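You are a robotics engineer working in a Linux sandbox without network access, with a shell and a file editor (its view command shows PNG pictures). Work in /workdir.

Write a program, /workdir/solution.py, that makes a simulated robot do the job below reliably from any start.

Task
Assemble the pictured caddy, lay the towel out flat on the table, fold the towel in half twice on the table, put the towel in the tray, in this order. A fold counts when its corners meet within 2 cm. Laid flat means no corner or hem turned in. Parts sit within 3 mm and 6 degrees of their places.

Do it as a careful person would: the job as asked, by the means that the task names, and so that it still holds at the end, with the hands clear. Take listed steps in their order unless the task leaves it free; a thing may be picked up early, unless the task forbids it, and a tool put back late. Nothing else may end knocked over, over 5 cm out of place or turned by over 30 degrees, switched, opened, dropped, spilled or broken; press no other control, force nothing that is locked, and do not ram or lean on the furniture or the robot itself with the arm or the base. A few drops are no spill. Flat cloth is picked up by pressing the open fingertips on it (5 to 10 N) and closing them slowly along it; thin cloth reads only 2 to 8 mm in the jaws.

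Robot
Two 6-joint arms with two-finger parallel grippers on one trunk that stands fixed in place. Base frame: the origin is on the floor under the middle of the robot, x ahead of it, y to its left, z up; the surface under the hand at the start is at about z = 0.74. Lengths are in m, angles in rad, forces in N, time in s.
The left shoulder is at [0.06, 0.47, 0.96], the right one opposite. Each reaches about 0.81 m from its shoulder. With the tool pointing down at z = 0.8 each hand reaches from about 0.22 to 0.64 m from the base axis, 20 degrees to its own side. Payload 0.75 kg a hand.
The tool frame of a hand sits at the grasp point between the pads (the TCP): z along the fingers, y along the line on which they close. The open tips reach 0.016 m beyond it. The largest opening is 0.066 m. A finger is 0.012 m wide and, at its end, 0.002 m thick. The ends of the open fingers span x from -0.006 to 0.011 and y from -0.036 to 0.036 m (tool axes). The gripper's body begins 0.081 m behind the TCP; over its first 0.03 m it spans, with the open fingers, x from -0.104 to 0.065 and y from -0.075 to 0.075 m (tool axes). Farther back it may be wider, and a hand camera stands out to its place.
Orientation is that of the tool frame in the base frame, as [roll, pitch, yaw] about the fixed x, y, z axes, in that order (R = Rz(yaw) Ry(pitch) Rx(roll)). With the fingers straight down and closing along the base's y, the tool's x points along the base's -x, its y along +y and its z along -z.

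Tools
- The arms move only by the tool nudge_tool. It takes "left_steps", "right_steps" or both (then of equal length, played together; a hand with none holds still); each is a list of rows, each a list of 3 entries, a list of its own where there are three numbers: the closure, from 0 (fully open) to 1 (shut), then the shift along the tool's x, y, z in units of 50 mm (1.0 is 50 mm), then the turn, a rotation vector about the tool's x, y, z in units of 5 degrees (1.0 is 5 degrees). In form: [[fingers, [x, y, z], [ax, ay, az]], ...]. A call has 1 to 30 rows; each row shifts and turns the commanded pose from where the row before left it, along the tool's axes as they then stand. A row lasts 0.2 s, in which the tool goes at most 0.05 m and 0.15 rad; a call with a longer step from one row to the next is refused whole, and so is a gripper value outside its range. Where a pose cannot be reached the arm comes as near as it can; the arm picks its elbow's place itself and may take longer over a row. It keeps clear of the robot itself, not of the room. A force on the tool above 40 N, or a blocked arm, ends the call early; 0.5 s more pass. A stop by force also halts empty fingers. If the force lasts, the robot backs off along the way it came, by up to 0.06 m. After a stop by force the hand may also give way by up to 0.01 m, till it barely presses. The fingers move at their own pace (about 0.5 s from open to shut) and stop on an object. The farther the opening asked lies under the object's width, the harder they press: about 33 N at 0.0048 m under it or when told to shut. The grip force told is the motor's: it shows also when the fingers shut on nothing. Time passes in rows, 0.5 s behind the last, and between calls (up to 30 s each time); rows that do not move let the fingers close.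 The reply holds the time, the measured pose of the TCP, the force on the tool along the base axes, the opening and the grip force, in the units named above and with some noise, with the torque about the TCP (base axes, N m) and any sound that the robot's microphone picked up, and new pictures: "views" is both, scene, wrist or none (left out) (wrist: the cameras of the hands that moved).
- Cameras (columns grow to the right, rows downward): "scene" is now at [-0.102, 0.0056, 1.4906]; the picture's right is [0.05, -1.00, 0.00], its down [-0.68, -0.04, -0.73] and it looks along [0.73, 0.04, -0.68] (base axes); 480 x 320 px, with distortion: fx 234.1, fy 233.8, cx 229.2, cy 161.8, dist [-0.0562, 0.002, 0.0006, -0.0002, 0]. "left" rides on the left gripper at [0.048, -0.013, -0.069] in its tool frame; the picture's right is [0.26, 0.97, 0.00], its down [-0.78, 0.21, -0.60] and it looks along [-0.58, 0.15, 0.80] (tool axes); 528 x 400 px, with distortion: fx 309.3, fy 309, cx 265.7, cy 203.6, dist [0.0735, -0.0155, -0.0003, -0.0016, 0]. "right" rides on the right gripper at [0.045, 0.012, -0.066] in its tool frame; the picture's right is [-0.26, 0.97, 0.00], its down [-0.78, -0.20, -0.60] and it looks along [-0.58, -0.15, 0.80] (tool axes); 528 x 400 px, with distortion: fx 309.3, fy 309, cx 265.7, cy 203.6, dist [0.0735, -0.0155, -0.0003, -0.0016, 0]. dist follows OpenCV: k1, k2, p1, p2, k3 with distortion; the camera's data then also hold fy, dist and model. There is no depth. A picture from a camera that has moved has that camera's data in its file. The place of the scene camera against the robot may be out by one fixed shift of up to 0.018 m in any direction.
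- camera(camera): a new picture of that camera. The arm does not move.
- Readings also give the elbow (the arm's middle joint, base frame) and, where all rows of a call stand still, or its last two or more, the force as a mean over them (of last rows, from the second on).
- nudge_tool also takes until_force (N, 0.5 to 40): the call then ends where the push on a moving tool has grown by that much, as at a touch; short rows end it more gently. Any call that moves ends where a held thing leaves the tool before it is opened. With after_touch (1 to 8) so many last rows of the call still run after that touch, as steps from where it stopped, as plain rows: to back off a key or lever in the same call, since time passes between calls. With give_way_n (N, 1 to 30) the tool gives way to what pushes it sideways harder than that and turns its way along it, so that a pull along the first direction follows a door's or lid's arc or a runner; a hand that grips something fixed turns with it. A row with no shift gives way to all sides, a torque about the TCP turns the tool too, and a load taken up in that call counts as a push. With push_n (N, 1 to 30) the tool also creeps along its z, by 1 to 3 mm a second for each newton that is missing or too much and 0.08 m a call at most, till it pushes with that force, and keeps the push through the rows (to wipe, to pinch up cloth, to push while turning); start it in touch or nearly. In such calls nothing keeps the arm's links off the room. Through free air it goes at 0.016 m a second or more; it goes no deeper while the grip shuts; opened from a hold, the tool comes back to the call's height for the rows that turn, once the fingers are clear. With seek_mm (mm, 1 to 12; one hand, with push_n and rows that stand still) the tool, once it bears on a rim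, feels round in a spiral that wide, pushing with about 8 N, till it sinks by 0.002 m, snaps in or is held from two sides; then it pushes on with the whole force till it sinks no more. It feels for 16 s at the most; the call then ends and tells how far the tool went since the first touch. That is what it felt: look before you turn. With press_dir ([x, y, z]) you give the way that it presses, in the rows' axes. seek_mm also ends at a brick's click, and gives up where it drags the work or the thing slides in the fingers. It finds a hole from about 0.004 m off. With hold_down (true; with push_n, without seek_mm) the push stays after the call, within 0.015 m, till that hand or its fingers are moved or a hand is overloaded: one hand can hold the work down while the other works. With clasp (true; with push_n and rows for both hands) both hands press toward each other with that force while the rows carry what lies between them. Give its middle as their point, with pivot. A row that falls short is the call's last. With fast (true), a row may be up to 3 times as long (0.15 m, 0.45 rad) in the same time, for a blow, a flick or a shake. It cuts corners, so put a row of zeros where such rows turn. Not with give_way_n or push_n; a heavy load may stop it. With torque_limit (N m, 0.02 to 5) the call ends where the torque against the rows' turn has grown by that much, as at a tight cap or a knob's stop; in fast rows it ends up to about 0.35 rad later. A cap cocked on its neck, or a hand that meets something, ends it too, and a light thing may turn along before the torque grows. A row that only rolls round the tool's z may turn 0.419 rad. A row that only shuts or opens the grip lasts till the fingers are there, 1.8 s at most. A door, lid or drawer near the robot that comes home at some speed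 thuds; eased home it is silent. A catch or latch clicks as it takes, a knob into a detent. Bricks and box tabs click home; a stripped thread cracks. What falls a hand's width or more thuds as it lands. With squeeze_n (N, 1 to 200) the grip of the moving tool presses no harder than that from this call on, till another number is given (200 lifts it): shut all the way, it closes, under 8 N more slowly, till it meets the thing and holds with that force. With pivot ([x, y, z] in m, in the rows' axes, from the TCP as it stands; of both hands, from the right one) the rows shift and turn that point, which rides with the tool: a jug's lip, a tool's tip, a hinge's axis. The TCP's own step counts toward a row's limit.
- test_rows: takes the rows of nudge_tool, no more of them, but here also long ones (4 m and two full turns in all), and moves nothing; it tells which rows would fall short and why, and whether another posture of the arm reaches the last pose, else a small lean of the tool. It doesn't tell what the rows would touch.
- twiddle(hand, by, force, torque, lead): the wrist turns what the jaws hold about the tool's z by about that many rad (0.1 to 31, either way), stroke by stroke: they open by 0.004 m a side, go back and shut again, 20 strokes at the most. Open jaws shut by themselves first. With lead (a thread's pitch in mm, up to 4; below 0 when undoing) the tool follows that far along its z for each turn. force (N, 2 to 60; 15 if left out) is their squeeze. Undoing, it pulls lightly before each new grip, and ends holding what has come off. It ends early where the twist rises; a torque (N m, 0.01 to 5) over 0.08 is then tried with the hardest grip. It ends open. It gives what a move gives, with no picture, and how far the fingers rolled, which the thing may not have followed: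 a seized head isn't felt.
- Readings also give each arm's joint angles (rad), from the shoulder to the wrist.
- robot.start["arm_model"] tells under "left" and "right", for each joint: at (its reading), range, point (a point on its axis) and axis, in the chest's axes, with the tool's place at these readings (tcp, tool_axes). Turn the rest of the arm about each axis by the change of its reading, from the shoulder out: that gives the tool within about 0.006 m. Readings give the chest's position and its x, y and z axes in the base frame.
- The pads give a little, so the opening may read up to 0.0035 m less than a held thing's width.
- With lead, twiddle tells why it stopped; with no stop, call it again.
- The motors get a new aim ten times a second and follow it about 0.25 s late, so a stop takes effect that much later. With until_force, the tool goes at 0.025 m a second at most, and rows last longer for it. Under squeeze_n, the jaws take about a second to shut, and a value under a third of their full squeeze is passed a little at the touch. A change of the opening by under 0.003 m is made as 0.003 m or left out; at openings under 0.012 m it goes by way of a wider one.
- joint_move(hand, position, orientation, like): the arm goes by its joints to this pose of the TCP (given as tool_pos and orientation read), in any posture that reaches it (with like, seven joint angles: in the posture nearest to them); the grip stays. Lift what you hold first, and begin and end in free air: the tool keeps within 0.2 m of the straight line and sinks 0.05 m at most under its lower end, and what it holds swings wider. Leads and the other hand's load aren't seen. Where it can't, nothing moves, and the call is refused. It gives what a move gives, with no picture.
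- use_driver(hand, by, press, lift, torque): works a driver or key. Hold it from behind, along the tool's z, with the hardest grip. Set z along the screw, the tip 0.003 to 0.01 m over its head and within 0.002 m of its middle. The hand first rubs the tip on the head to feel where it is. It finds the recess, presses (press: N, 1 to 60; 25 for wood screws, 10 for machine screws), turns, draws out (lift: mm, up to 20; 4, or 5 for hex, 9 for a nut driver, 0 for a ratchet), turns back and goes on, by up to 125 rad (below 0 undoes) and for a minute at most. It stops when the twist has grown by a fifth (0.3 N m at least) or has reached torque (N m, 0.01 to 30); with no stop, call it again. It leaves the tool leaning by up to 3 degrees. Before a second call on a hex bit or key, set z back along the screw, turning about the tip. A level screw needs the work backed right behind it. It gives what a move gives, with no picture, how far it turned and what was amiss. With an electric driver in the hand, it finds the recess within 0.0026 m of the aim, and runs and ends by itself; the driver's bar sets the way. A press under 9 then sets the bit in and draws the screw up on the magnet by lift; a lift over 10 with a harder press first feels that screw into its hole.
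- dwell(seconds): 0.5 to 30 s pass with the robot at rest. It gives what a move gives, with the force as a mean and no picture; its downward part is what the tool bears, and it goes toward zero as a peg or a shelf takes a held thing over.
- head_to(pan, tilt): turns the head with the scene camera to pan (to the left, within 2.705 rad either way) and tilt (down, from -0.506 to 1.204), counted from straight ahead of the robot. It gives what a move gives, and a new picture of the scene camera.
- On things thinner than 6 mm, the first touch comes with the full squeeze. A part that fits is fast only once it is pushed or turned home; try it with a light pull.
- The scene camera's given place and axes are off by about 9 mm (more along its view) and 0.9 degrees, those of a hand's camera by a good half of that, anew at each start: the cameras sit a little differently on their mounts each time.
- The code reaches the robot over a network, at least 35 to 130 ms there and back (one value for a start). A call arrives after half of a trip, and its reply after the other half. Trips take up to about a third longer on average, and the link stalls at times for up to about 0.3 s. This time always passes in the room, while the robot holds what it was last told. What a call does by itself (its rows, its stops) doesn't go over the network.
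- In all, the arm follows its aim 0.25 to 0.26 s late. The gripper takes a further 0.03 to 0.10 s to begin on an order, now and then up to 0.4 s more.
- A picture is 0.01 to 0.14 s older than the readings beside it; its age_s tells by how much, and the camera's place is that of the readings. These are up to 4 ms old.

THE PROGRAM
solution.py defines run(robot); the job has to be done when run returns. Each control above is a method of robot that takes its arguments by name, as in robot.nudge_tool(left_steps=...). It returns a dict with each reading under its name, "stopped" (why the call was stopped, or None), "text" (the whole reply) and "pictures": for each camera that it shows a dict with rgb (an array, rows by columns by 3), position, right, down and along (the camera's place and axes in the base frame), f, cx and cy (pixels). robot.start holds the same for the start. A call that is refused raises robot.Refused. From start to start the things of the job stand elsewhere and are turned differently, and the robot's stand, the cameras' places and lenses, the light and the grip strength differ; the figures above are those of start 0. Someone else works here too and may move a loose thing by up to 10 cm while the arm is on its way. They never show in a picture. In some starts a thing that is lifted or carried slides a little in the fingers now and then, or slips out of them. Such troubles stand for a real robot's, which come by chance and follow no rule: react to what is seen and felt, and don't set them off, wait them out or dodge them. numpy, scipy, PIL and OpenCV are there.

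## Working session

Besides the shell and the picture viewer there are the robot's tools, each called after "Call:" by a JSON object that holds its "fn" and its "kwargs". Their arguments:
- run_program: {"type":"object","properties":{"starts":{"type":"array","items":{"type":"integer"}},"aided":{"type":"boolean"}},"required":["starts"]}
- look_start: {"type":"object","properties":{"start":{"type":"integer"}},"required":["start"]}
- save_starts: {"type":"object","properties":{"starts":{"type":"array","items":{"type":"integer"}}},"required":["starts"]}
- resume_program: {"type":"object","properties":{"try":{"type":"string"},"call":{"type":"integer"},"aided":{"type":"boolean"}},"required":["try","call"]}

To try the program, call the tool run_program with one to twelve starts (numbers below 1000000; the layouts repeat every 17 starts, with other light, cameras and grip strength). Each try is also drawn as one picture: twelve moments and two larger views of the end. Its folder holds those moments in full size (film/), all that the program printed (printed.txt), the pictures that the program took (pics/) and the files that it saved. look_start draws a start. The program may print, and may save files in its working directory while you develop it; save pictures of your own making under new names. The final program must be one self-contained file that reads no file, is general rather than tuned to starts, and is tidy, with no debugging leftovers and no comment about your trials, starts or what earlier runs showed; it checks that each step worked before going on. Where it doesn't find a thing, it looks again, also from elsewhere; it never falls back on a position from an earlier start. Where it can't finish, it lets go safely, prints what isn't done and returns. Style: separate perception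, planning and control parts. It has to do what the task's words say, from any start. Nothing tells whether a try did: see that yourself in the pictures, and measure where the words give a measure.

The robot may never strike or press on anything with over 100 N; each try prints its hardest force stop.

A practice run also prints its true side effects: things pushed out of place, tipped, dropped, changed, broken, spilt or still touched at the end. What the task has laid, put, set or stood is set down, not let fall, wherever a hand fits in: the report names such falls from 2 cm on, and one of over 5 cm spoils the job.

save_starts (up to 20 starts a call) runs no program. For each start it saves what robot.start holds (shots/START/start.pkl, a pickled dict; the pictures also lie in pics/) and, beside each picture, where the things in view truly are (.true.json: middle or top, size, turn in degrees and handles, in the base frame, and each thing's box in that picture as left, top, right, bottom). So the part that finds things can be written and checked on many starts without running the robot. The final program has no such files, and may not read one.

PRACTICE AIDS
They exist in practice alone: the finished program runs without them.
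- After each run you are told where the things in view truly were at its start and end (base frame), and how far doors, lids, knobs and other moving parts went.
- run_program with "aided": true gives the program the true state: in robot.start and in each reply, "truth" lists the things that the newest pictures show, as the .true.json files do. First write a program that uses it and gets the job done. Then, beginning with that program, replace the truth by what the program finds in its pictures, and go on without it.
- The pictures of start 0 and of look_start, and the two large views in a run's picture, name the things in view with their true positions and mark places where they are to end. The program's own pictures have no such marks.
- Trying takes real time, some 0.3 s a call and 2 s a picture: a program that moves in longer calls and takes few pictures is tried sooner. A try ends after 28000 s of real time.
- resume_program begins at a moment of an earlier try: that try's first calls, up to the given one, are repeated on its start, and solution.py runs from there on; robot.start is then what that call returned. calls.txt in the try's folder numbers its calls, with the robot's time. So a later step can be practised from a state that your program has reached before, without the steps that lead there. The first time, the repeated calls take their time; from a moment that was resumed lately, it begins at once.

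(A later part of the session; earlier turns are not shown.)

```bash
cd /workdir && cat src/40_control.py src/42_cloth.py src/50_task.py
```

```text
# ======================================================================================
# Control: moving the soft arms exactly, gripping, taking pictures
# ======================================================================================

ROW_TIME = 0.2
FRICTION = np.array([3.3, 17.0, 9.0, 3.5, 4.3, 4.5]) * 1e-3    # how far each joint trails its command
COMPLIANCE = np.array([2.1, 2.4, 1.1, 3.5, 3.5, 3.5]) * 1e-3   # rad that a joint gives per N m


def sag(joints, force):
    """How far the joints give under the arm's weight and a force on the tool."""
    axes, pivots = joint_axes(joints)
    (_, _, tool), (elbow, wrist, tcp) = links(joints)
    loads = [(elbow / 2, -11.0 * UP, 2), ((elbow + wrist) / 2, -12.4 * UP, 3),
             (wrist + 0.08 * tool[:, 2], -11.0 * UP, 6), (tcp, force, 6)]
    torques = np.zeros(6)
    for place, load, carried_by in loads:
        torques[:carried_by] += (np.cross(place - pivots, load) * axes).sum(1)[:carried_by]
    return COMPLIANCE * torques


class Motion:
    """A planned run of one arm: for each row the joint angles, opening and force of pressing."""

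    def __init__(self, arm):
        self.arm = arm
        self.steps = [(arm.joints, arm.opening, arm.press)]

    @property
    def tool(self):
        return self.arm.model.tool(self.steps[-1][0])

    def add(self, path, opening=None, press=None):
        _, old_opening, old_press = self.steps[-1]
        opening = old_opening if opening is None else opening
        press = old_press if press is None else press
        for share, joints in zip(np.linspace(0, 1, len(path) + 1)[1:], path):
            self.steps.append((joints, old_opening + share * (opening - old_opening),
                               old_press + share * (press - old_press)))
        return self

    def rows_to(self, target, speed):
        distance, angle = separation(self.tool, target)
        return max(1, int(np.ceil(max(distance / speed, angle / 0.6) / ROW_TIME)))

    def line(self, target, speed=0.15, rows=None, **changes):
        """Goes on to a pose along a straight line."""
        start, path = self.tool, [self.steps[-1][0]]
        rows = rows or self.rows_to(target, speed)
        for share in np.linspace(0, 1, rows + 1)[1:]:
            joints = self.arm.model.solve(blend(start, target, share), path[-1])
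            if joints is None:
                raise Failure(f"the {self.arm.side} arm cannot reach {target[:3, 3].round(2)}")
            path.append(joints)
        return self.add(path[1:], **changes)

    def shift(self, shift, speed=0.15, **options):
        return self.line(shifted(self.tool, shift), speed, **options)

    def swing(self, joints, speed=0.2, **changes):
        """Goes on to a posture by turning all joints evenly."""
        start = self.steps[-1][0]
        tools = [forward(q) for q in np.linspace(start, joints, 9)]
        distance, angle = np.sum([separation(a, b) for a, b in zip(tools, tools[1:])], 0)
        rows = int(np.ceil(max(distance / speed, angle / 0.6, np.abs(joints - start).max() / 0.9, 0.01) / ROW_TIME))
        return self.add(np.linspace(start, joints, rows + 1)[1:], **changes)

    def reach(self, place, rotation, near=None, **options):
        joints = reaching(self.arm.model, place, rotation, near, **options)
        if joints is None:
            raise Failure(f"the {self.arm.side} arm cannot reach {place.round(2)}")
        return joints

    def turn_to(self, place, rotation):
        """The angle through which the tool turns on its way to a place."""
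        return separation(self.tool, self.arm.model.tool(self.reach(place, rotation)))[1]

    def carry(self, place, rows, rotation):
        """Takes the fingertips straight to a place and the tool as near to a rotation as it gets there."""
        start, end, path = self.tool, self.arm.model.tool(self.reach(place, rotation)), [self.steps[-1][0]]
        for share in np.linspace(0, 1, rows + 1)[1:]:
            between = fingertips(start) + share * (place - fingertips(start))
            path.append(self.reach(between, blend(start, end, share)[:3, :3], path[-1], relaxed=FULL_STRETCH))
        return self.add(path[1:])

    def goto(self, tool, speed=0.25, **changes):
        """Swings to the posture for a pose."""
        joints = self.arm.model.solve(tool)
        if joints is None:
            raise Failure(f"the {self.arm.side} arm cannot reach {tool[:3, 3].round(2)}")
        return self.swing(joints, speed, **changes)

    def wait(self, rows, **changes):
        return self.add([self.steps[-1][0]] * rows, **changes)

    def commands(self):
        """Poses to command, which lead the planned ones by the joints' friction and sag."""
        commands = []
        for (before, _, _), (joints, opening, press) in zip(self.steps, self.steps[1:]):
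            loaded = sag(joints, press * UP)
            effort = joints - before + sag(joints, 0 * UP) - loaded
            lead = FRICTION * np.clip(effort / 5e-4, -1, 1)
            commands.append((self.arm.model.shoulder @ forward(joints + lead - loaded), opening))
        return commands


class Arm:
    """One arm with its gripper and camera."""

    def __init__(self, rig, side):
        self.rig, self.side = rig, side
        self.model = ArmModel(side)
        self.camera = Camera(rig.reading["pictures"][side], self.model, self.joints, self.width)
        self.opening, self.press = OPENING, 0.0
        self.command = None

    def read(self, name):
        return np.array(self.rig.reading[f"{self.side}_{name}"], float)

    @property
    def joints(self):
        stated = pose(Rotation.from_euler("xyz", self.read("orientation")).as_matrix(), self.read("tool_pos"))
        angles = self.read("joint angles")[[0, 1, 3, 4, 5, 6]]
        if self.side == "left":
            angles *= [-1, 1, 1, -1, 1, -1]
        exact = backward(inverse(self.model.shoulder) @ stated, angles, 0.605)
        return angles if exact is None or np.abs(exact - angles).max() > 0.05 else exact

    @property
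    def tool(self):
        return self.model.tool(self.joints)

    @property
    def width(self):
        return float(self.read("grip_width"))

    @property
    def tips(self):
        return fingertips(self.tool)

    @property
    def holds(self):
        return self.opening == 0 and self.width > 0.001

    def plan(self):
        return Motion(self)

    def take_over(self):
        """Makes the commanded pose known by commanding the pose at which the arm stands."""
        joints = self.joints
        self.command = self.model.shoulder @ forward(joints - sag(joints, 0 * UP))
        angles = Rotation.from_matrix(self.command[:3, :3]).as_euler("xyz")
        self.rig.call("joint_move", hand=self.side, position=self.command[:3, 3].tolist(),
                      orientation=angles.tolist(), like=self.read("joint angles").tolist())

    def row(self, command, opening):
        step = inverse(self.command) @ command
        rotation = turn_vector(step[:3, :3])
        self.command = self.command @ pose(turn(rotation), step[:3, 3])
        return [float(np.clip(1 - opening / OPENING, 0, 1)), (step[:3, 3] / 0.05).tolist(),
                (rotation / np.radians(5)).tolist()]

    def settle(self, target, tolerance=0.0007):
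        """Corrects what is left of the way to a pose."""
        for _ in range(3):
            distance, angle = separation(self.tool, target)
            if distance < tolerance and angle < 15 * tolerance:
                return
            self.rig.play(self.plan().line(target, 0.05))

    def view(self, picture):
        return View(self.camera, picture, self.joints, self.width)

    def look(self):
        return self.view(self.rig.call("camera", camera=self.side)["pictures"][self.side])


class Rig:
    """The robot: both arms and the scene camera."""

    def __init__(self, robot):
        self.robot = robot
        self.reading = dict(robot.start)
        self.camera = Camera(self.reading["pictures"]["scene"])
        self.left, self.right = Arm(self, "left"), Arm(self, "right")

    def call(self, tool, **arguments):
        try:
            reply = getattr(self.robot, tool)(**arguments)
        except self.robot.Refused as refusal:
            raise Failure(f"{tool} was refused: {refusal}") from refusal
        self.reading.update(reply)
        return reply

    def look(self):
        return View(self.camera, self.call("camera", camera="scene")["pictures"]["scene"])

    def aim_head(self):
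        self.camera = Camera(self.call("head_to", pan=0.0, tilt=0.85)["pictures"]["scene"])

    def grip(self, arms, opening, rows, **options):
        """Opens or shuts the fingers evenly over some rows, while the arms keep still."""
        steps = {}
        for arm in arms:
            openings = np.linspace(max(arm.opening, arm.width), opening, rows + 1)[1:].clip(0, OPENING)
            steps[f"{arm.side}_steps"] = [[1 - float(each) / OPENING, [0, 0, 0], [0, 0, 0]] for each in openings]
            arm.opening = opening
        if self.call("nudge_tool", **steps, **options)["stopped"]:
            self.call("nudge_tool", **{side: own[-1:] for side, own in steps.items()}, **options)
            for arm in arms:
                arm.command, arm.press = None, 0.0

    def play(self, *motions, look=False, **options):
        """Runs the motions of one or both arms together; with `look`, returns their views."""
        count = max(len(motion.steps) for motion in motions)
        tracks = []
        for motion in motions:
            if motion.arm.command is None:
                motion.arm.take_over()
            commands = motion.wait(count + 1 - len(motion.steps)).commands()
            tracks.append(commands[:-1] + commands[-2:-1] * 2 + commands[-1:])
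        rows = {motion.arm: [] for motion in motions}
        for aims in zip(*tracks):
            starts = [arm.command for arm in rows]
            gaps = np.array([separation(start, aim) for start, (aim, _) in zip(starts, aims)])
            parts = max(1, int(np.ceil((gaps / [0.049, 0.147]).max() / (3 if options.get("fast") else 1))))
            for part in range(1, parts + 1):
                for arm, start, (aim, opening) in zip(rows, starts, aims):
                    rows[arm].append(arm.row(blend(start, aim, part / parts), opening))
        for motion in motions:
            _, motion.arm.opening, motion.arm.press = motion.steps[-1]
        total = len(rows[motions[0].arm])
        for first in range(0, total, 30):
            steps = {f"{arm.side}_steps": own[first:first + 30] for arm, own in rows.items()}
            if look and first + 30 >= total:
                options["views"] = "wrist"
            reply = self.call("nudge_tool", **steps, **options)
            if reply["stopped"]:
                for arm in rows:
                    arm.command, arm.press = None, 0.0
                raise Stopped(f"a move was stopped: {reply['stopped']}")
        return [arm.view(reply["pictures"][arm.side]) for arm in rows] if look else None
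# ======================================================================================
# Control: handling cloth
# ======================================================================================

PINCH_FORCE = 7.0
FRICTION_READING = 4.5  # what the joints' friction adds to the reading of a downward push


def press_down(rig, poses, opening, force=PINCH_FORCE):
    """Sets the fingers of some arms down at their poses, till each bears on the table with a force."""
    motions = []
    for arm, tool in poses.items():
        motion = arm.plan().line(shifted(tool, 0.025 * UP), opening=opening).line(shifted(tool, 0.002 * UP), 0.04)
        motions.append(motion.wait(1, press=force + 3).wait(1))
    for _ in range(4):
        rig.play(*motions)
        missing = {motion.arm: force + FRICTION_READING - motion.arm.read("mean force")[2] for motion in motions}
        motions = [arm.plan().wait(1, press=arm.press + 0.7 * lack).wait(1) for arm, lack in missing.items() if lack > 1.5]
        if not motions:
            return


def pinch(rig, poses, opening):
    """Presses the open fingers of some arms on the cloth, shuts them slowly and eases off."""
    press_down(rig, poses, opening)
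    rig.grip(list(poses), 0.0, 5)
    try:
        rig.play(*[arm.plan().wait(1, press=0).shift(0.012 * UP, 0.06) for arm in poses])
    except Stopped:
        rig.play(*[arm.plan().line(shifted(tool, 0.012 * UP)) for arm, tool in poses.items()])


def carry(rig, routes, speed=0.15, rotations=None, rows=None, **options):
    """Takes the fingertips of some arms through their routes' places, in step. `rotations` lists
    for an arm the tool's rotation at each place, and `rows` the length of each leg. Fails if cloth
    is lost on the way."""
    motions, holding = [arm.plan() for arm in routes], [arm for arm in routes if arm.holds]
    for leg, places in enumerate(zip(*routes.values())):
        wanted = [rotations[arm][leg] if rotations else pointing_down(upright_yaw(arm.tool)) for arm in routes]
        seconds = max(max(length(place - fingertips(motion.tool)) / speed, motion.turn_to(place, rotation) / 0.7)
                      for motion, place, rotation in zip(motions, places, wanted))
        for motion, place, rotation in zip(motions, places, wanted):
            motion.carry(place, rows[leg] if rows else int(seconds / ROW_TIME) + 1, rotation)
    views = rig.play(*motions, **options)
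    if not all(arm.holds for arm in holding):
        raise Failure("the towel slipped out of the fingers")
    return views


def release(rig, arms, opening=0.03):
    """Opens the fingers and draws them up."""
    rig.grip(arms, opening, 1)
    carry(rig, {arm: [arm.tips + 0.06 * UP] for arm in arms}, rotations={arm: [arm.tool[:3, :3]] for arm in arms})


def drag(rig, paths):
    """Slides cloth over what it lies on, with the shut fingers of some arms pressed on it.
    The paths list a tool pose for each row."""
    rig.play(*[arm.plan().goto(shifted(path[0], 0.05 * UP), opening=0.0) for arm, path in paths.items()])
    press_down(rig, {arm: path[0] for arm, path in paths.items()}, 0.0, 4.0)
    motions = [arm.plan() for arm in paths]
    for motion, path in zip(motions, paths.values()):
        level = motion.tool[2, 3] - path[0][2, 3]
        for tool in path[1:]:
            motion.line(shifted(tool, level * UP), rows=1)
    rig.play(*[motion.wait(1, press=0) for motion in motions])
    carry(rig, {arm: [arm.tips + 0.06 * UP] for arm in paths}, rotations={arm: [arm.tool[:3, :3]] for arm in paths})
    rig.grip(list(paths), OPENING, 1)
# ======================================================================================
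# The task: getting to know the robot and the table
# ======================================================================================

class Workplace:
    """What is known about the table, and the means to learn it."""

    def __init__(self, rig):
        self.rig = rig
        self.tray = self.near_edge = self.left_edge = None

    def rest(self, *arms, **changes):
        away = [arm for arm in arms if np.abs(arm.joints - resting_posture(arm.side)).max() > 0.1]
        if away:
            self.rig.play(*[arm.plan().swing(resting_posture(arm.side), 0.3, **changes) for arm in away])

    def bare(self, places, margin=0.004):
        """Whether these places lie on the table, and by a margin beside the tray."""
        points = np.concatenate([places[..., :2], np.full((*places.shape[:-1], 1), TABLE)], -1)
        near, left, tray = (apply(inverse(body.pose()), points) for body in (self.near_edge, self.left_edge, self.tray))
        beside = (np.abs(tray[..., :2]) > TRAY_SIZE[:2] / 2 + margin).any(-1)
        return (near[..., 0] < -0.004) & (left[..., 0] < -0.004) & beside

    def survey(self, arm, targets, low, high, count):
        postures = survey_postures(arm.model, arm.camera.pose(), targets, low, high, count)
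        views = [self.rig.play(arm.plan().swing(q), look=True)[0] for q in shortest_tour(arm.joints, postures)]
        self.rest(arm)
        return views

    def calibrate(self):
        """Learns the errors of both arms and all cameras from pictures of the fingers, the tray
        and the table's edges."""
        rig, fingers = self.rig, []
        rig.aim_head()
        for arm in (rig.left, rig.right):
            view = arm.look()
            fingers += [Finger(view, 1), Finger(view, -1)]
            fit([view], fingers[-2:], [40, 30, 20, 12, 6, 4, 3], calibrate=[arm.model.mount])
        self.rest(rig.left, rig.right)
        overview = rig.look()
        tray = spot_tray([overview])
        near, left = spot_table_edges([overview])
        middle, corner = tray.place, np.array([near.place[0] + 0.05, left.place[1] - 0.05, TABLE])
        views = self.survey(rig.left, [middle + [0, 0.03, 0], corner, middle + [-0.08, 0.08, 0]],
                            (0.22, middle[1] + 0.05, 0.99), (0.6, 0.45, 1.2), 9)
        views += self.survey(rig.right, [middle, middle + [-0.08, -0.25, 0], middle + [-0.05, -0.12, 0]],
                             (0.25, middle[1] - 0.45, 0.99), (0.6, middle[1] + 0.05, 1.2), 9)
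        models = rig.left.model, rig.right.model
        unknowns = [unknown for model in models for unknown in model.unknowns]
        fit(views, [tray], [48, 40, 28], calibrate=[u for model in models for u in (model.offsets, model.stand)])
        fit(views, [tray] + fingers, [18, 10, 6], calibrate=unknowns)
        near, left = spot_table_edges(views)
        fit(views, [tray, near, left] + fingers, [14, 9, 6, 4, 3, 2, 2], calibrate=unknowns)
        fit([overview], [tray.fixed(), left.fixed()], [12, 8, 5], calibrate=[rig.camera.mount])
        fit([overview], [tray.fixed(), left.fixed(), near.fixed()], [3, 2, 2], calibrate=[rig.camera.mount])
        self.tray, self.near_edge, self.left_edge = tray, near, left
        return views
```

```bash
cd /workdir && cat src/54_towel.py
```

```text
# ======================================================================================
# The task: the towel
# ======================================================================================

ROUNDS = 12
OFF_CLOTH = 0.006   # how far beyond an edge the outer finger is set down
INSET = 0.017       # how far from its end a hem is pinched
IN_FINGERS = 0.02   # about so much of an edge stands up between the fingers
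TILTS = {1: 0.025, 2: 0.11, 4: 0.17}    # by layers: the tilt that brings the outer finger to the table
OPENINGS = {1: 0.04, 2: 0.046, 4: 0.05}
HANG = TOWEL_WIDTH - IN_FINGERS

# The yaws of the left and the right hand on a hem, by the way that their cameras face. A hand is
# slimmer on its camera's side: it can lean farther that way, and come nearer to the other hand.
OUTWARD, RIGHTWARD, LEFTWARD = (-np.pi / 2, np.pi / 2), (np.pi / 2, np.pi / 2), (-np.pi / 2, -np.pi / 2)


def apart(span):
    """How far the right hand leans away from the left one if their fingers are this near to each other."""
    return float(np.clip(10 * (0.195 - span), 0, 0.55))


class TowelHands:
    """The ways in which the two hands look at the towel, take it, carry it and let it go."""

    def __init__(self, place):
        self.place, self.rig = place, place.rig
        self.arms = self.left, self.right = place.rig.left, place.rig.right
        self.lane = Lane(place.near_edge, place.left_edge, place.tray)
        self.facing = dict(zip(self.arms, OUTWARD))

    @property
    def span(self):
        return length(self.left.tips - self.right.tips)

    def outline(self):
        return Outline([self.rig.look()], self.lane.chart, self.place.bare)

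    def survey(self):
        self.place.rest(*self.arms)
        return self.outline()

    def close_up(self, view, place):
        return Outline([view], Chart(place - 0.12, place + 0.12, 0.001), self.place.bare)

    def look_closely(self, poses):
        """Outlines that some hands see from just behind their poses."""
        motions = [arm.plan().swing(backed_off(arm.model, tool, 0.12), 0.25, opening=OPENING) for arm, tool in poses.items()]
        return [self.close_up(view, fingertips(tool)) for view, tool in zip(self.rig.play(*motions, look=True), poses.values())]

    def edge_pinch(self, arm, outline, inner, axis, widest, layers=1, **limits):
        """The pose that has the outer finger on the table beside the cloth, for a line through `inner`."""
        options = []
        for cost, way in swerves(axis, widest):
            fingers = outline.border(inner, way) + np.outer([-OFF_CLOTH, OPENINGS[layers] - OFF_CLOTH], heading(way)[:2])
            if self.place.bare(fingers, 0.018).all():
                options.append((cost, fingers.mean(0), way))
        return pinch_pose(arm.model, options, TABLE + 0.0005 * layers, TILTS[layers], **limits)

    def tip_pinch(self, arm, tip, outline):
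        return self.edge_pinch(arm, outline, tip.inside(0.024), tip.inward, 1.5)

    def can_take(self, arm, tip, outline):
        with contextlib.suppress(Failure):
            return self.tip_pinch(arm, tip, outline) is not None
        return False

    def take_tip(self, arm, tip, outline):
        """Pinches up a tip of the towel."""
        for _ in range(3):
            outline, = self.look_closely({arm: self.tip_pinch(arm, tip, outline)})
            tip = outline.tip_toward(tip.inward + np.pi, tip.place, 0.05)
            pinch(self.rig, {arm: self.tip_pinch(arm, tip, outline)}, OPENINGS[1])
            if arm.holds:
                return
        raise Failure("a tip of the towel could not be pinched up")

    def take_side(self, outline, corners, layers=1, facing=OUTWARD):
        """Pinches up the near side of the towel at its left and right corner. Returns where these lay."""
        yaw = bearing(corners[0] - corners[1]) - np.pi / 2
        inward = {self.left: yaw - np.pi / 2, self.right: yaw + np.pi / 2}
        corners, outlines = dict(zip(self.arms, corners)), dict.fromkeys(self.arms, outline)
        self.facing = dict(zip(self.arms, facing))
        leans = {self.left: -0.75, self.right: apart(length(corners[self.left] - corners[self.right]) - 2 * INSET) or -0.75}

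        def grasp(arm):
            inner = corners[arm] + INSET * (heading(yaw) + heading(inward[arm]))[:2]
            return self.edge_pinch(arm, outlines[arm], inner, yaw, 0.6, layers, like=yaw + self.facing[arm], least_lean=leans[arm])

        for _ in range(3):
            arms = [arm for arm in self.arms if not arm.holds]
            outlines.update(zip(arms, self.look_closely({arm: grasp(arm) for arm in arms})))
            for arm in arms:
                corners[arm] = outlines[arm].corner(corners[arm], yaw + np.pi, inward[arm] + np.pi)
            pinch(self.rig, {arm: grasp(arm) for arm in arms}, OPENINGS[layers])
            if self.left.holds and self.right.holds:
                return np.array(list(corners.values()))
        raise Failure("a side of the towel could not be pinched up")

    def along(self, stations, middle, span):
        """Places for both hands at stations (ahead, height) of the lane."""
        return [[self.lane.at(ahead, middle + side * span / 2, height) for side in (1, -1)] for ahead, height in stations]

    def carry_both(self, pairs, speed=0.15, landing=False, **options):
        """Carries a hem through pairs of places for the left and the right hand. For a landing,
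        the fingertips end level."""
        routes, rotations = dict(zip(self.arms, zip(*pairs))), {}
        for arm in self.arms:
            yaws = [bearing(a - b) - np.pi / 2 + self.facing[arm] for a, b in pairs]
            lean = apart(self.span) * (arm is self.right)
            rotations[arm] = [pointing_down(yaw, lean, yaw) for yaw in yaws]
            if landing:
                end = routes[arm][-1]
                ways = [(cost, end, way) for cost, way in swerves(yaws[-1] + np.pi / 2, 0.7)]
                rotations[arm][-1] = pinch_pose(arm.model, ways, end[2], like=yaws[-1], least_lean=lean or -0.75)[:3, :3]
        return carry(self.rig, routes, speed, rotations, **options)

    def farthest(self, across, height):
        """How far ahead in the lane the right hand gets."""
        rotation = pointing_down(self.lane.yaw + np.pi / 2)
        for ahead in np.arange(0.34, 0.1, -0.01):
            joints = reaching(self.right.model, self.lane.at(ahead, across, height), rotation)
            if joints is not None and stretch(joints) < 0.59:
                return ahead
        raise Failure("the lane is out of the right arm's reach")

    def let_go(self):
        """Lowers whatever the hands hold onto the free table and takes them away."""
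        holding = [arm for arm in self.arms if arm.holds and arm.tips[2] > TABLE + 0.05]
        with contextlib.suppress(Failure):
            if len(holding) == 2:
                self.carry_both(self.along([(0.08, 0.4), (0.2, 0.04)], 0.2, min(self.span, 0.4)))
            elif holding:
                arm, (ahead, across) = holding[0], (0.3, 0.24) if self.left.holds else (0.15, 0.1)
                route = [point(arm.tips, TABLE + 0.45), self.lane.at(0.13, across, 0.5), self.lane.at(ahead, across, 0.04)]
                carry(self.rig, {arm: route})
        low = [arm for arm in self.arms if arm.opening < OPENING or arm.tips[2] < TABLE + 0.1]
        if low:
            release(self.rig, low, OPENING)
        self.place.rest(*self.arms)


class Spreading(TowelHands):
    """Takes the towel from a heap to lying flat, with a long hem near the robot."""

    def free_corner(self, outline):
        """The tip of the heap that looks most like a corner of the towel, and the outline that shows it."""
        middle = point(outline.contour.mean(0), TABLE)
        views = [self.rig.look()] + self.place.survey(self.left, [middle], middle + [-0.1, -0.05, 0.36],
                                                      middle + [0.03, 0.08, 0.42], 2)
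        outline = Outline(views, self.lane.chart, self.place.bare)
        tips = sorted(outline.tips(0.04, 2.6), key=lambda tip: abs(tip.angle - np.pi / 2) + 150 * tip.roughness
                      - 6 * length(tip.place - middle[:2]))
        for tip in tips:
            if self.can_take(self.left, tip, outline):
                return tip, outline
        raise Failure("the towel shows no tip to take it by")

    def trail(self):
        """Hangs the towel from the left hand and trails it over the table, till its tail lies where
        the right hand can take it. Returns the tail, and the outline that shows it."""
        arm, lane, way = self.left, self.lane, heading(0.25)
        start, run = lane.at(-0.01, 0.03), 0.37
        for _ in range(4):
            carry(self.rig, {arm: [arm.tips + 0.12 * UP]}, 0.2, {arm: [arm.tool[:3, :3]]})
            hanging = arm.plan().reach(start + 0.57 * UP, pointing_down(bearing(way) - np.pi / 2))
            self.rig.play(arm.plan().swing(hanging, 0.25).wait(2))
            carry(self.rig, {arm: [start + ahead * way + height * UP for ahead, height in ((0.05, 0.55), (0.21, 0.43), (run, 0.36))]})
            outline = self.outline()
            tail = outline.tip_toward(bearing(-way))
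            if self.hangs_short(tail) or self.can_take(self.right, tail, outline):
                return tail, outline
            miss = [0.08, 0.05] - lane.local(tail.place)
            start, run = start + np.clip(miss[1], -0.04, 0.06) * heading(lane.yaw + np.pi / 2), run + np.clip(miss[0], -0.04, 0.06)
        raise Failure("the towel's tail did not come within reach")

    def hangs_short(self, tail):
        """The tail of a hanging towel is a corner, and it lies far off only if the hand holds one too."""
        return length(tail.place - self.left.tips[:2]) < 0.22

    def take_diagonal(self, tip, outline):
        """Takes one corner with the left hand and the opposite one with the right."""
        for _ in range(3):
            self.take_tip(self.left, tip, outline)
            tip, outline = self.trail()
            if not self.hangs_short(tip):
                return self.take_tip(self.right, tip, outline)
            carry(self.rig, {self.left: [self.lane.at(0.4, 0.24, 0.03)]})
            release(self.rig, [self.left])
        raise Failure("no corner of the towel was caught")

    def lay_diagonal(self, middle):
        """Lays the towel down doubled along its diagonal, so that its other two corners lie out as
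        peaks. Returns the peak of the upper layer, and the outline that shows it."""
        lane, span = self.lane, 0.49
        far = min(0.28, self.farthest(middle - span / 2, 0.09) - 0.03)
        self.carry_both(self.along([(0.12, 0.3), (0.0, 0.31), (0.1, 0.25), (far - 0.07, 0.17), (far, 0.09)], middle, span))
        outline = self.outline()
        peaks = [tip for tip in outline.tips(0.045) if np.cos(tip.inward) > 0.5
                 and (np.abs(lane.local(tip.place) - [0.0, middle]) < [far - 0.1, 0.2]).all()]
        peaks = sorted(sorted(peaks, key=lambda tip: tip.place[0])[:2], key=lambda tip: -tip.place[1])
        if not peaks:
            raise Failure("the towel did not open along its diagonal")
        return peaks[0 if len(peaks) == 1 or uppermost_peak(outline, *peaks) else 1], outline

    def take_long_hem(self):
        """From the diagonal to a long hem: the hand that is nearer to the upper peak lets go and
        takes that. Returns how far the hands may then part."""
        self.facing = dict(zip(self.arms, OUTWARD))
        self.carry_both([[self.lane.at(0.2, 0.33, 0.4), self.lane.at(0.06, -0.02, 0.26)]], 0.2)
        middle = np.clip(0.25 - self.lane.frame[1, 3], 0.15, 0.2)
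        for shift in (0.0, 0.04):
            peak, outline = self.lay_diagonal(middle - shift)
            arm, other = sorted(self.arms, key=lambda arm: length(arm.tips[:2] - peak.place))
            if self.can_take(arm, peak, outline):
                ahead, across = self.lane.local(arm.tips)
                carry(self.rig, {arm: [self.lane.at(ahead - 0.04, np.clip(across, 0.0, 0.41), 0.03)]})
                release(self.rig, [arm])
                self.take_tip(arm, peak, outline)
                return min(0.42, length(arm.tips - other.tips) + 0.02)
        raise Failure("the towel's upper peak did not come within reach")

    def turn_hem_in(self, span):
        """Lays the towel, held by a long hem, so that its free hem lies near the robot."""
        middle = TOWEL_LENGTH / 2
        far = min(0.26, self.farthest(middle - span / 2, 0.05))
        above = self.along([(0.12, HANG + 0.06)], middle, span)[0]
        self.carry_both([[point(arm.tips + 0.3 * (place - arm.tips), TABLE + 0.17) for arm, place in zip(self.arms, above)],
                         above] + self.along([(0.04, HANG + 0.06)], middle, span), 0.2)
        self.carry_both(self.along([(0.05, HANG + 0.01), (0.13, 0.25), (far, 0.14), (far, 0.05)], middle, span))
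        release(self.rig, self.arms)

    def fling_flat(self, span):
        """Swings the hanging towel out, lands its free hem far away and draws it flat toward the robot."""
        middle, height = TOWEL_LENGTH / 2, HANG + 0.035
        far = min(0.33, self.farthest(middle - span / 2, height))
        self.carry_both(self.along([(0.11, 0.16), (far - 0.19, height)], middle, span), 0.2)
        self.carry_both(self.along([(far - 0.19, height), (far, height), (far, height - 0.01), (far - 0.04, 0.27), (0.19, 0.15)],
                                   middle, span), rows=(4, 2, 1, 1, 3), fast=True)
        self.carry_both(self.along([(0.08, 0.035), (0.055, 0.005)], middle, span), 0.12, landing=True)
        release(self.rig, self.arms)

    def lay_flat(self):
        """Works on the towel till it lies flat; returns its sheet."""
        relaid = 0
        for _ in range(ROUNDS):
            try:
                outline = self.survey()
                if lies_as(sheet := Sheet(outline), TOWEL_LENGTH, TOWEL_WIDTH):
                    return sheet
                corners = np.array([outline.tip_toward(self.lane.yaw + side * 2.4).place for side in (1, -1)])
                hem = length(corners[0] - corners[1])
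                if outline.area < 0.45 * TOWEL_LENGTH * TOWEL_WIDTH or not 0.37 < hem < 0.5 or relaid == 4:
                    relaid = 0
                    self.take_diagonal(*self.free_corner(outline))
                    self.turn_hem_in(self.take_long_hem())
                    continue
                relaid += 1
                self.take_side(outline, corners)
                if hem > TOWEL_LENGTH - 0.03:
                    self.fling_flat(self.span - 0.003)
                else:
                    self.turn_hem_in(self.span)
            except Failure as failure:
                report(failure)
                self.let_go()
        raise Failure("the towel could not be laid flat")


def report(failure):
    print("trying again:", failure)


def lies_as(sheet, across, ahead):
    """Whether the sheet is a neat rectangle of this size."""
    return (np.abs(sheet.sides - [across, ahead] * 2).max() < 0.022 and sheet.flaw < 0.018
            and all(abs(tip.angle - np.pi / 2) < 0.45 and tip.bluntness < 0.008 for tip in sheet.tips))


class Folding(TowelHands):
    """Folds the flat towel twice and puts it in the tray."""

    def far_edge(self, outline, sheet):
        """Where the sheet's far edge meets the lines of its sides."""
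        edge = outline.edge(sheet.corners[2:].mean(0), sheet.yaw, sheet.sides[2] / 2 - 0.025, 0.06)
        return np.array([crossing(edge, (corner, heading(sheet.yaw)[:2])) for corner in sheet.corners[[3, 2]]])

    def fold(self, sheet, layers):
        """Lays the near side on the far one. Lifting the near side draws the far one in, within
        reach of both arms."""
        ahead, across = heading(sheet.yaw)[:2], heading(sheet.yaw + np.pi / 2)[:2]
        half = sheet.sides[1::2].mean() / 2
        corners = self.take_side(sheet.outline, sheet.corners[:2], layers, OUTWARD if layers == 1 else RIGHTWARD)
        self.carry_both([[point(arm.tips[:2] - 0.012 * ahead, TABLE + 0.006) for arm in self.arms]], 0.06)
        moved = (self.far_edge(self.outline(), sheet) - self.far_edge(sheet.outline, sheet)) @ ahead
        tips = np.array([arm.tips[:2] for arm in self.arms])
        standing_up, insets = (tips - corners) @ ahead - moved, (tips - corners) @ across
        self.noted(standing_up, insets, moved)

        middle, span = self.lane.local(tips.mean(0))[1], self.span - 0.002
        crease = min(0.035, self.farthest(middle - span / 2, 0.007) - half - 0.01)
        lift = (half - IN_FINGERS - 0.02) / 0.66
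        self.carry_both(self.along([(crease - 0.02, 0.4 * lift), (crease - 0.02, lift), (crease - 0.02, half - 0.04)], middle, span))
        self.rig.look()
        views = self.carry_both(self.along([(crease + half - 0.09, 0.08)], middle, span), 0.12, look=True)
        goals = self.far_corners(views, self.along([(crease + half, 0)], middle, span + 2 * INSET)[0])
        across = unit(goals[0] - goals[1])
        goals += np.outer(insets, across) - np.outer(standing_up, [across[1], -across[0]])
        self.carry_both([[point(goal - back * ahead, TABLE + height) for goal in goals]
                         for back, height in ((0.025, 0.035), (0.0, 0.004 + 0.003 * layers))], 0.1, landing=True)
        release(self.rig, self.arms)

    def noted(self, *values):
        pass

    def far_corners(self, views, guesses):
        yaw = self.lane.yaw
        return np.array([self.close_up(view, guess).corner(guess, yaw, yaw + side * np.pi / 2)
                         for view, guess, side in zip(views, guesses, (1, -1))])

    def turn_round(self, sheet, spots, angle, goal):
        """Turns the towel on the table by a quarter turn, with the hands pressed on two spots of it
        (counted from its middle). The right hand goes straight to its goal."""
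        start = point(sheet.corners.mean(0), TABLE) + rot_z(sheet.yaw) @ point(spots[1], 0)
        lever = point(np.subtract(*spots), 0)
        paths = {arm: [] for arm in self.arms}
        for share in np.linspace(0, 1, 25):
            right = start + share * (goal - start) + 0.004 * UP
            left = right + rot_z(sheet.yaw + share * (self.lane.yaw + angle - sheet.yaw)) @ lever
            near = length(lever) < 0.2
            for arm, place, rotation in ((self.left, left, pointing_down(1.3 if near else -0.6)),
                                         (self.right, right, pointing_down(1.3, 0.5 * near, 1.3))):
                paths[arm].append(arm.model.tool(arm.plan().reach(place, rotation, relaxed=0.58)))
        drag(self.rig, paths)

    def turn_strip(self, sheet):
        across = max(0.01, -self.lane.frame[1, 3])
        self.turn_round(sheet, ([0.0, 0.075], [0.035, -0.19]), -np.pi / 2, self.lane.at(0.085, across + 0.047))

    def turn_packet(self, sheet):
        across = max(0.01, -self.lane.frame[1, 3])
        self.turn_round(sheet, ([0.09, 0.0], [-0.09, 0.0]), np.pi / 2, self.lane.at(0.135, across + 0.035))

    def put_in_tray(self, sheet):
        """Lifts the folded towel by its crease and draws it over the tray's left rim, as far as
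        the left arm reaches."""
        tray = self.place.tray.pose()
        self.take_side(sheet.outline, sheet.corners[:2], 4, LEFTWARD)
        span, hang = self.span - 0.002, TOWEL_WIDTH / 2 - IN_FINGERS

        def beside(y, height):
            return [apply(tray, [side * span / 2 - 0.02, y, height]) for side in (-1, 1)]

        start = np.array([point(arm.tips + [0.02, 0, 0], TABLE + hang + 0.05) for arm in self.arms])
        middle, goal = start.mean(0), np.array(beside(0.17, hang + 0.05))
        angle = wrap(bearing(goal[0] - goal[1]) - bearing(start[0] - start[1]))
        self.carry_both([start] + [(start - middle) @ rot_z(share * angle).T + middle + share * (goal.mean(0) - middle)
                                   for share in np.linspace(0.2, 1, 5)])
        rotation = pointing_down(self.place.tray.yaw)
        for end in np.arange(IN_FINGERS - TOWEL_WIDTH / 4, 0.1, 0.005):
            joints = reaching(self.left.model, beside(end, 0.022)[0], rotation)
            if joints is not None and stretch(joints) < 0.595:
                break
        self.carry_both([beside(0.15, hang + 0.005), beside((0.13 + end) / 2, 0.085), beside(end + 0.01, 0.045), beside(end, 0.022)], 0.1)
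        release(self.rig, self.arms, 0.022)
```

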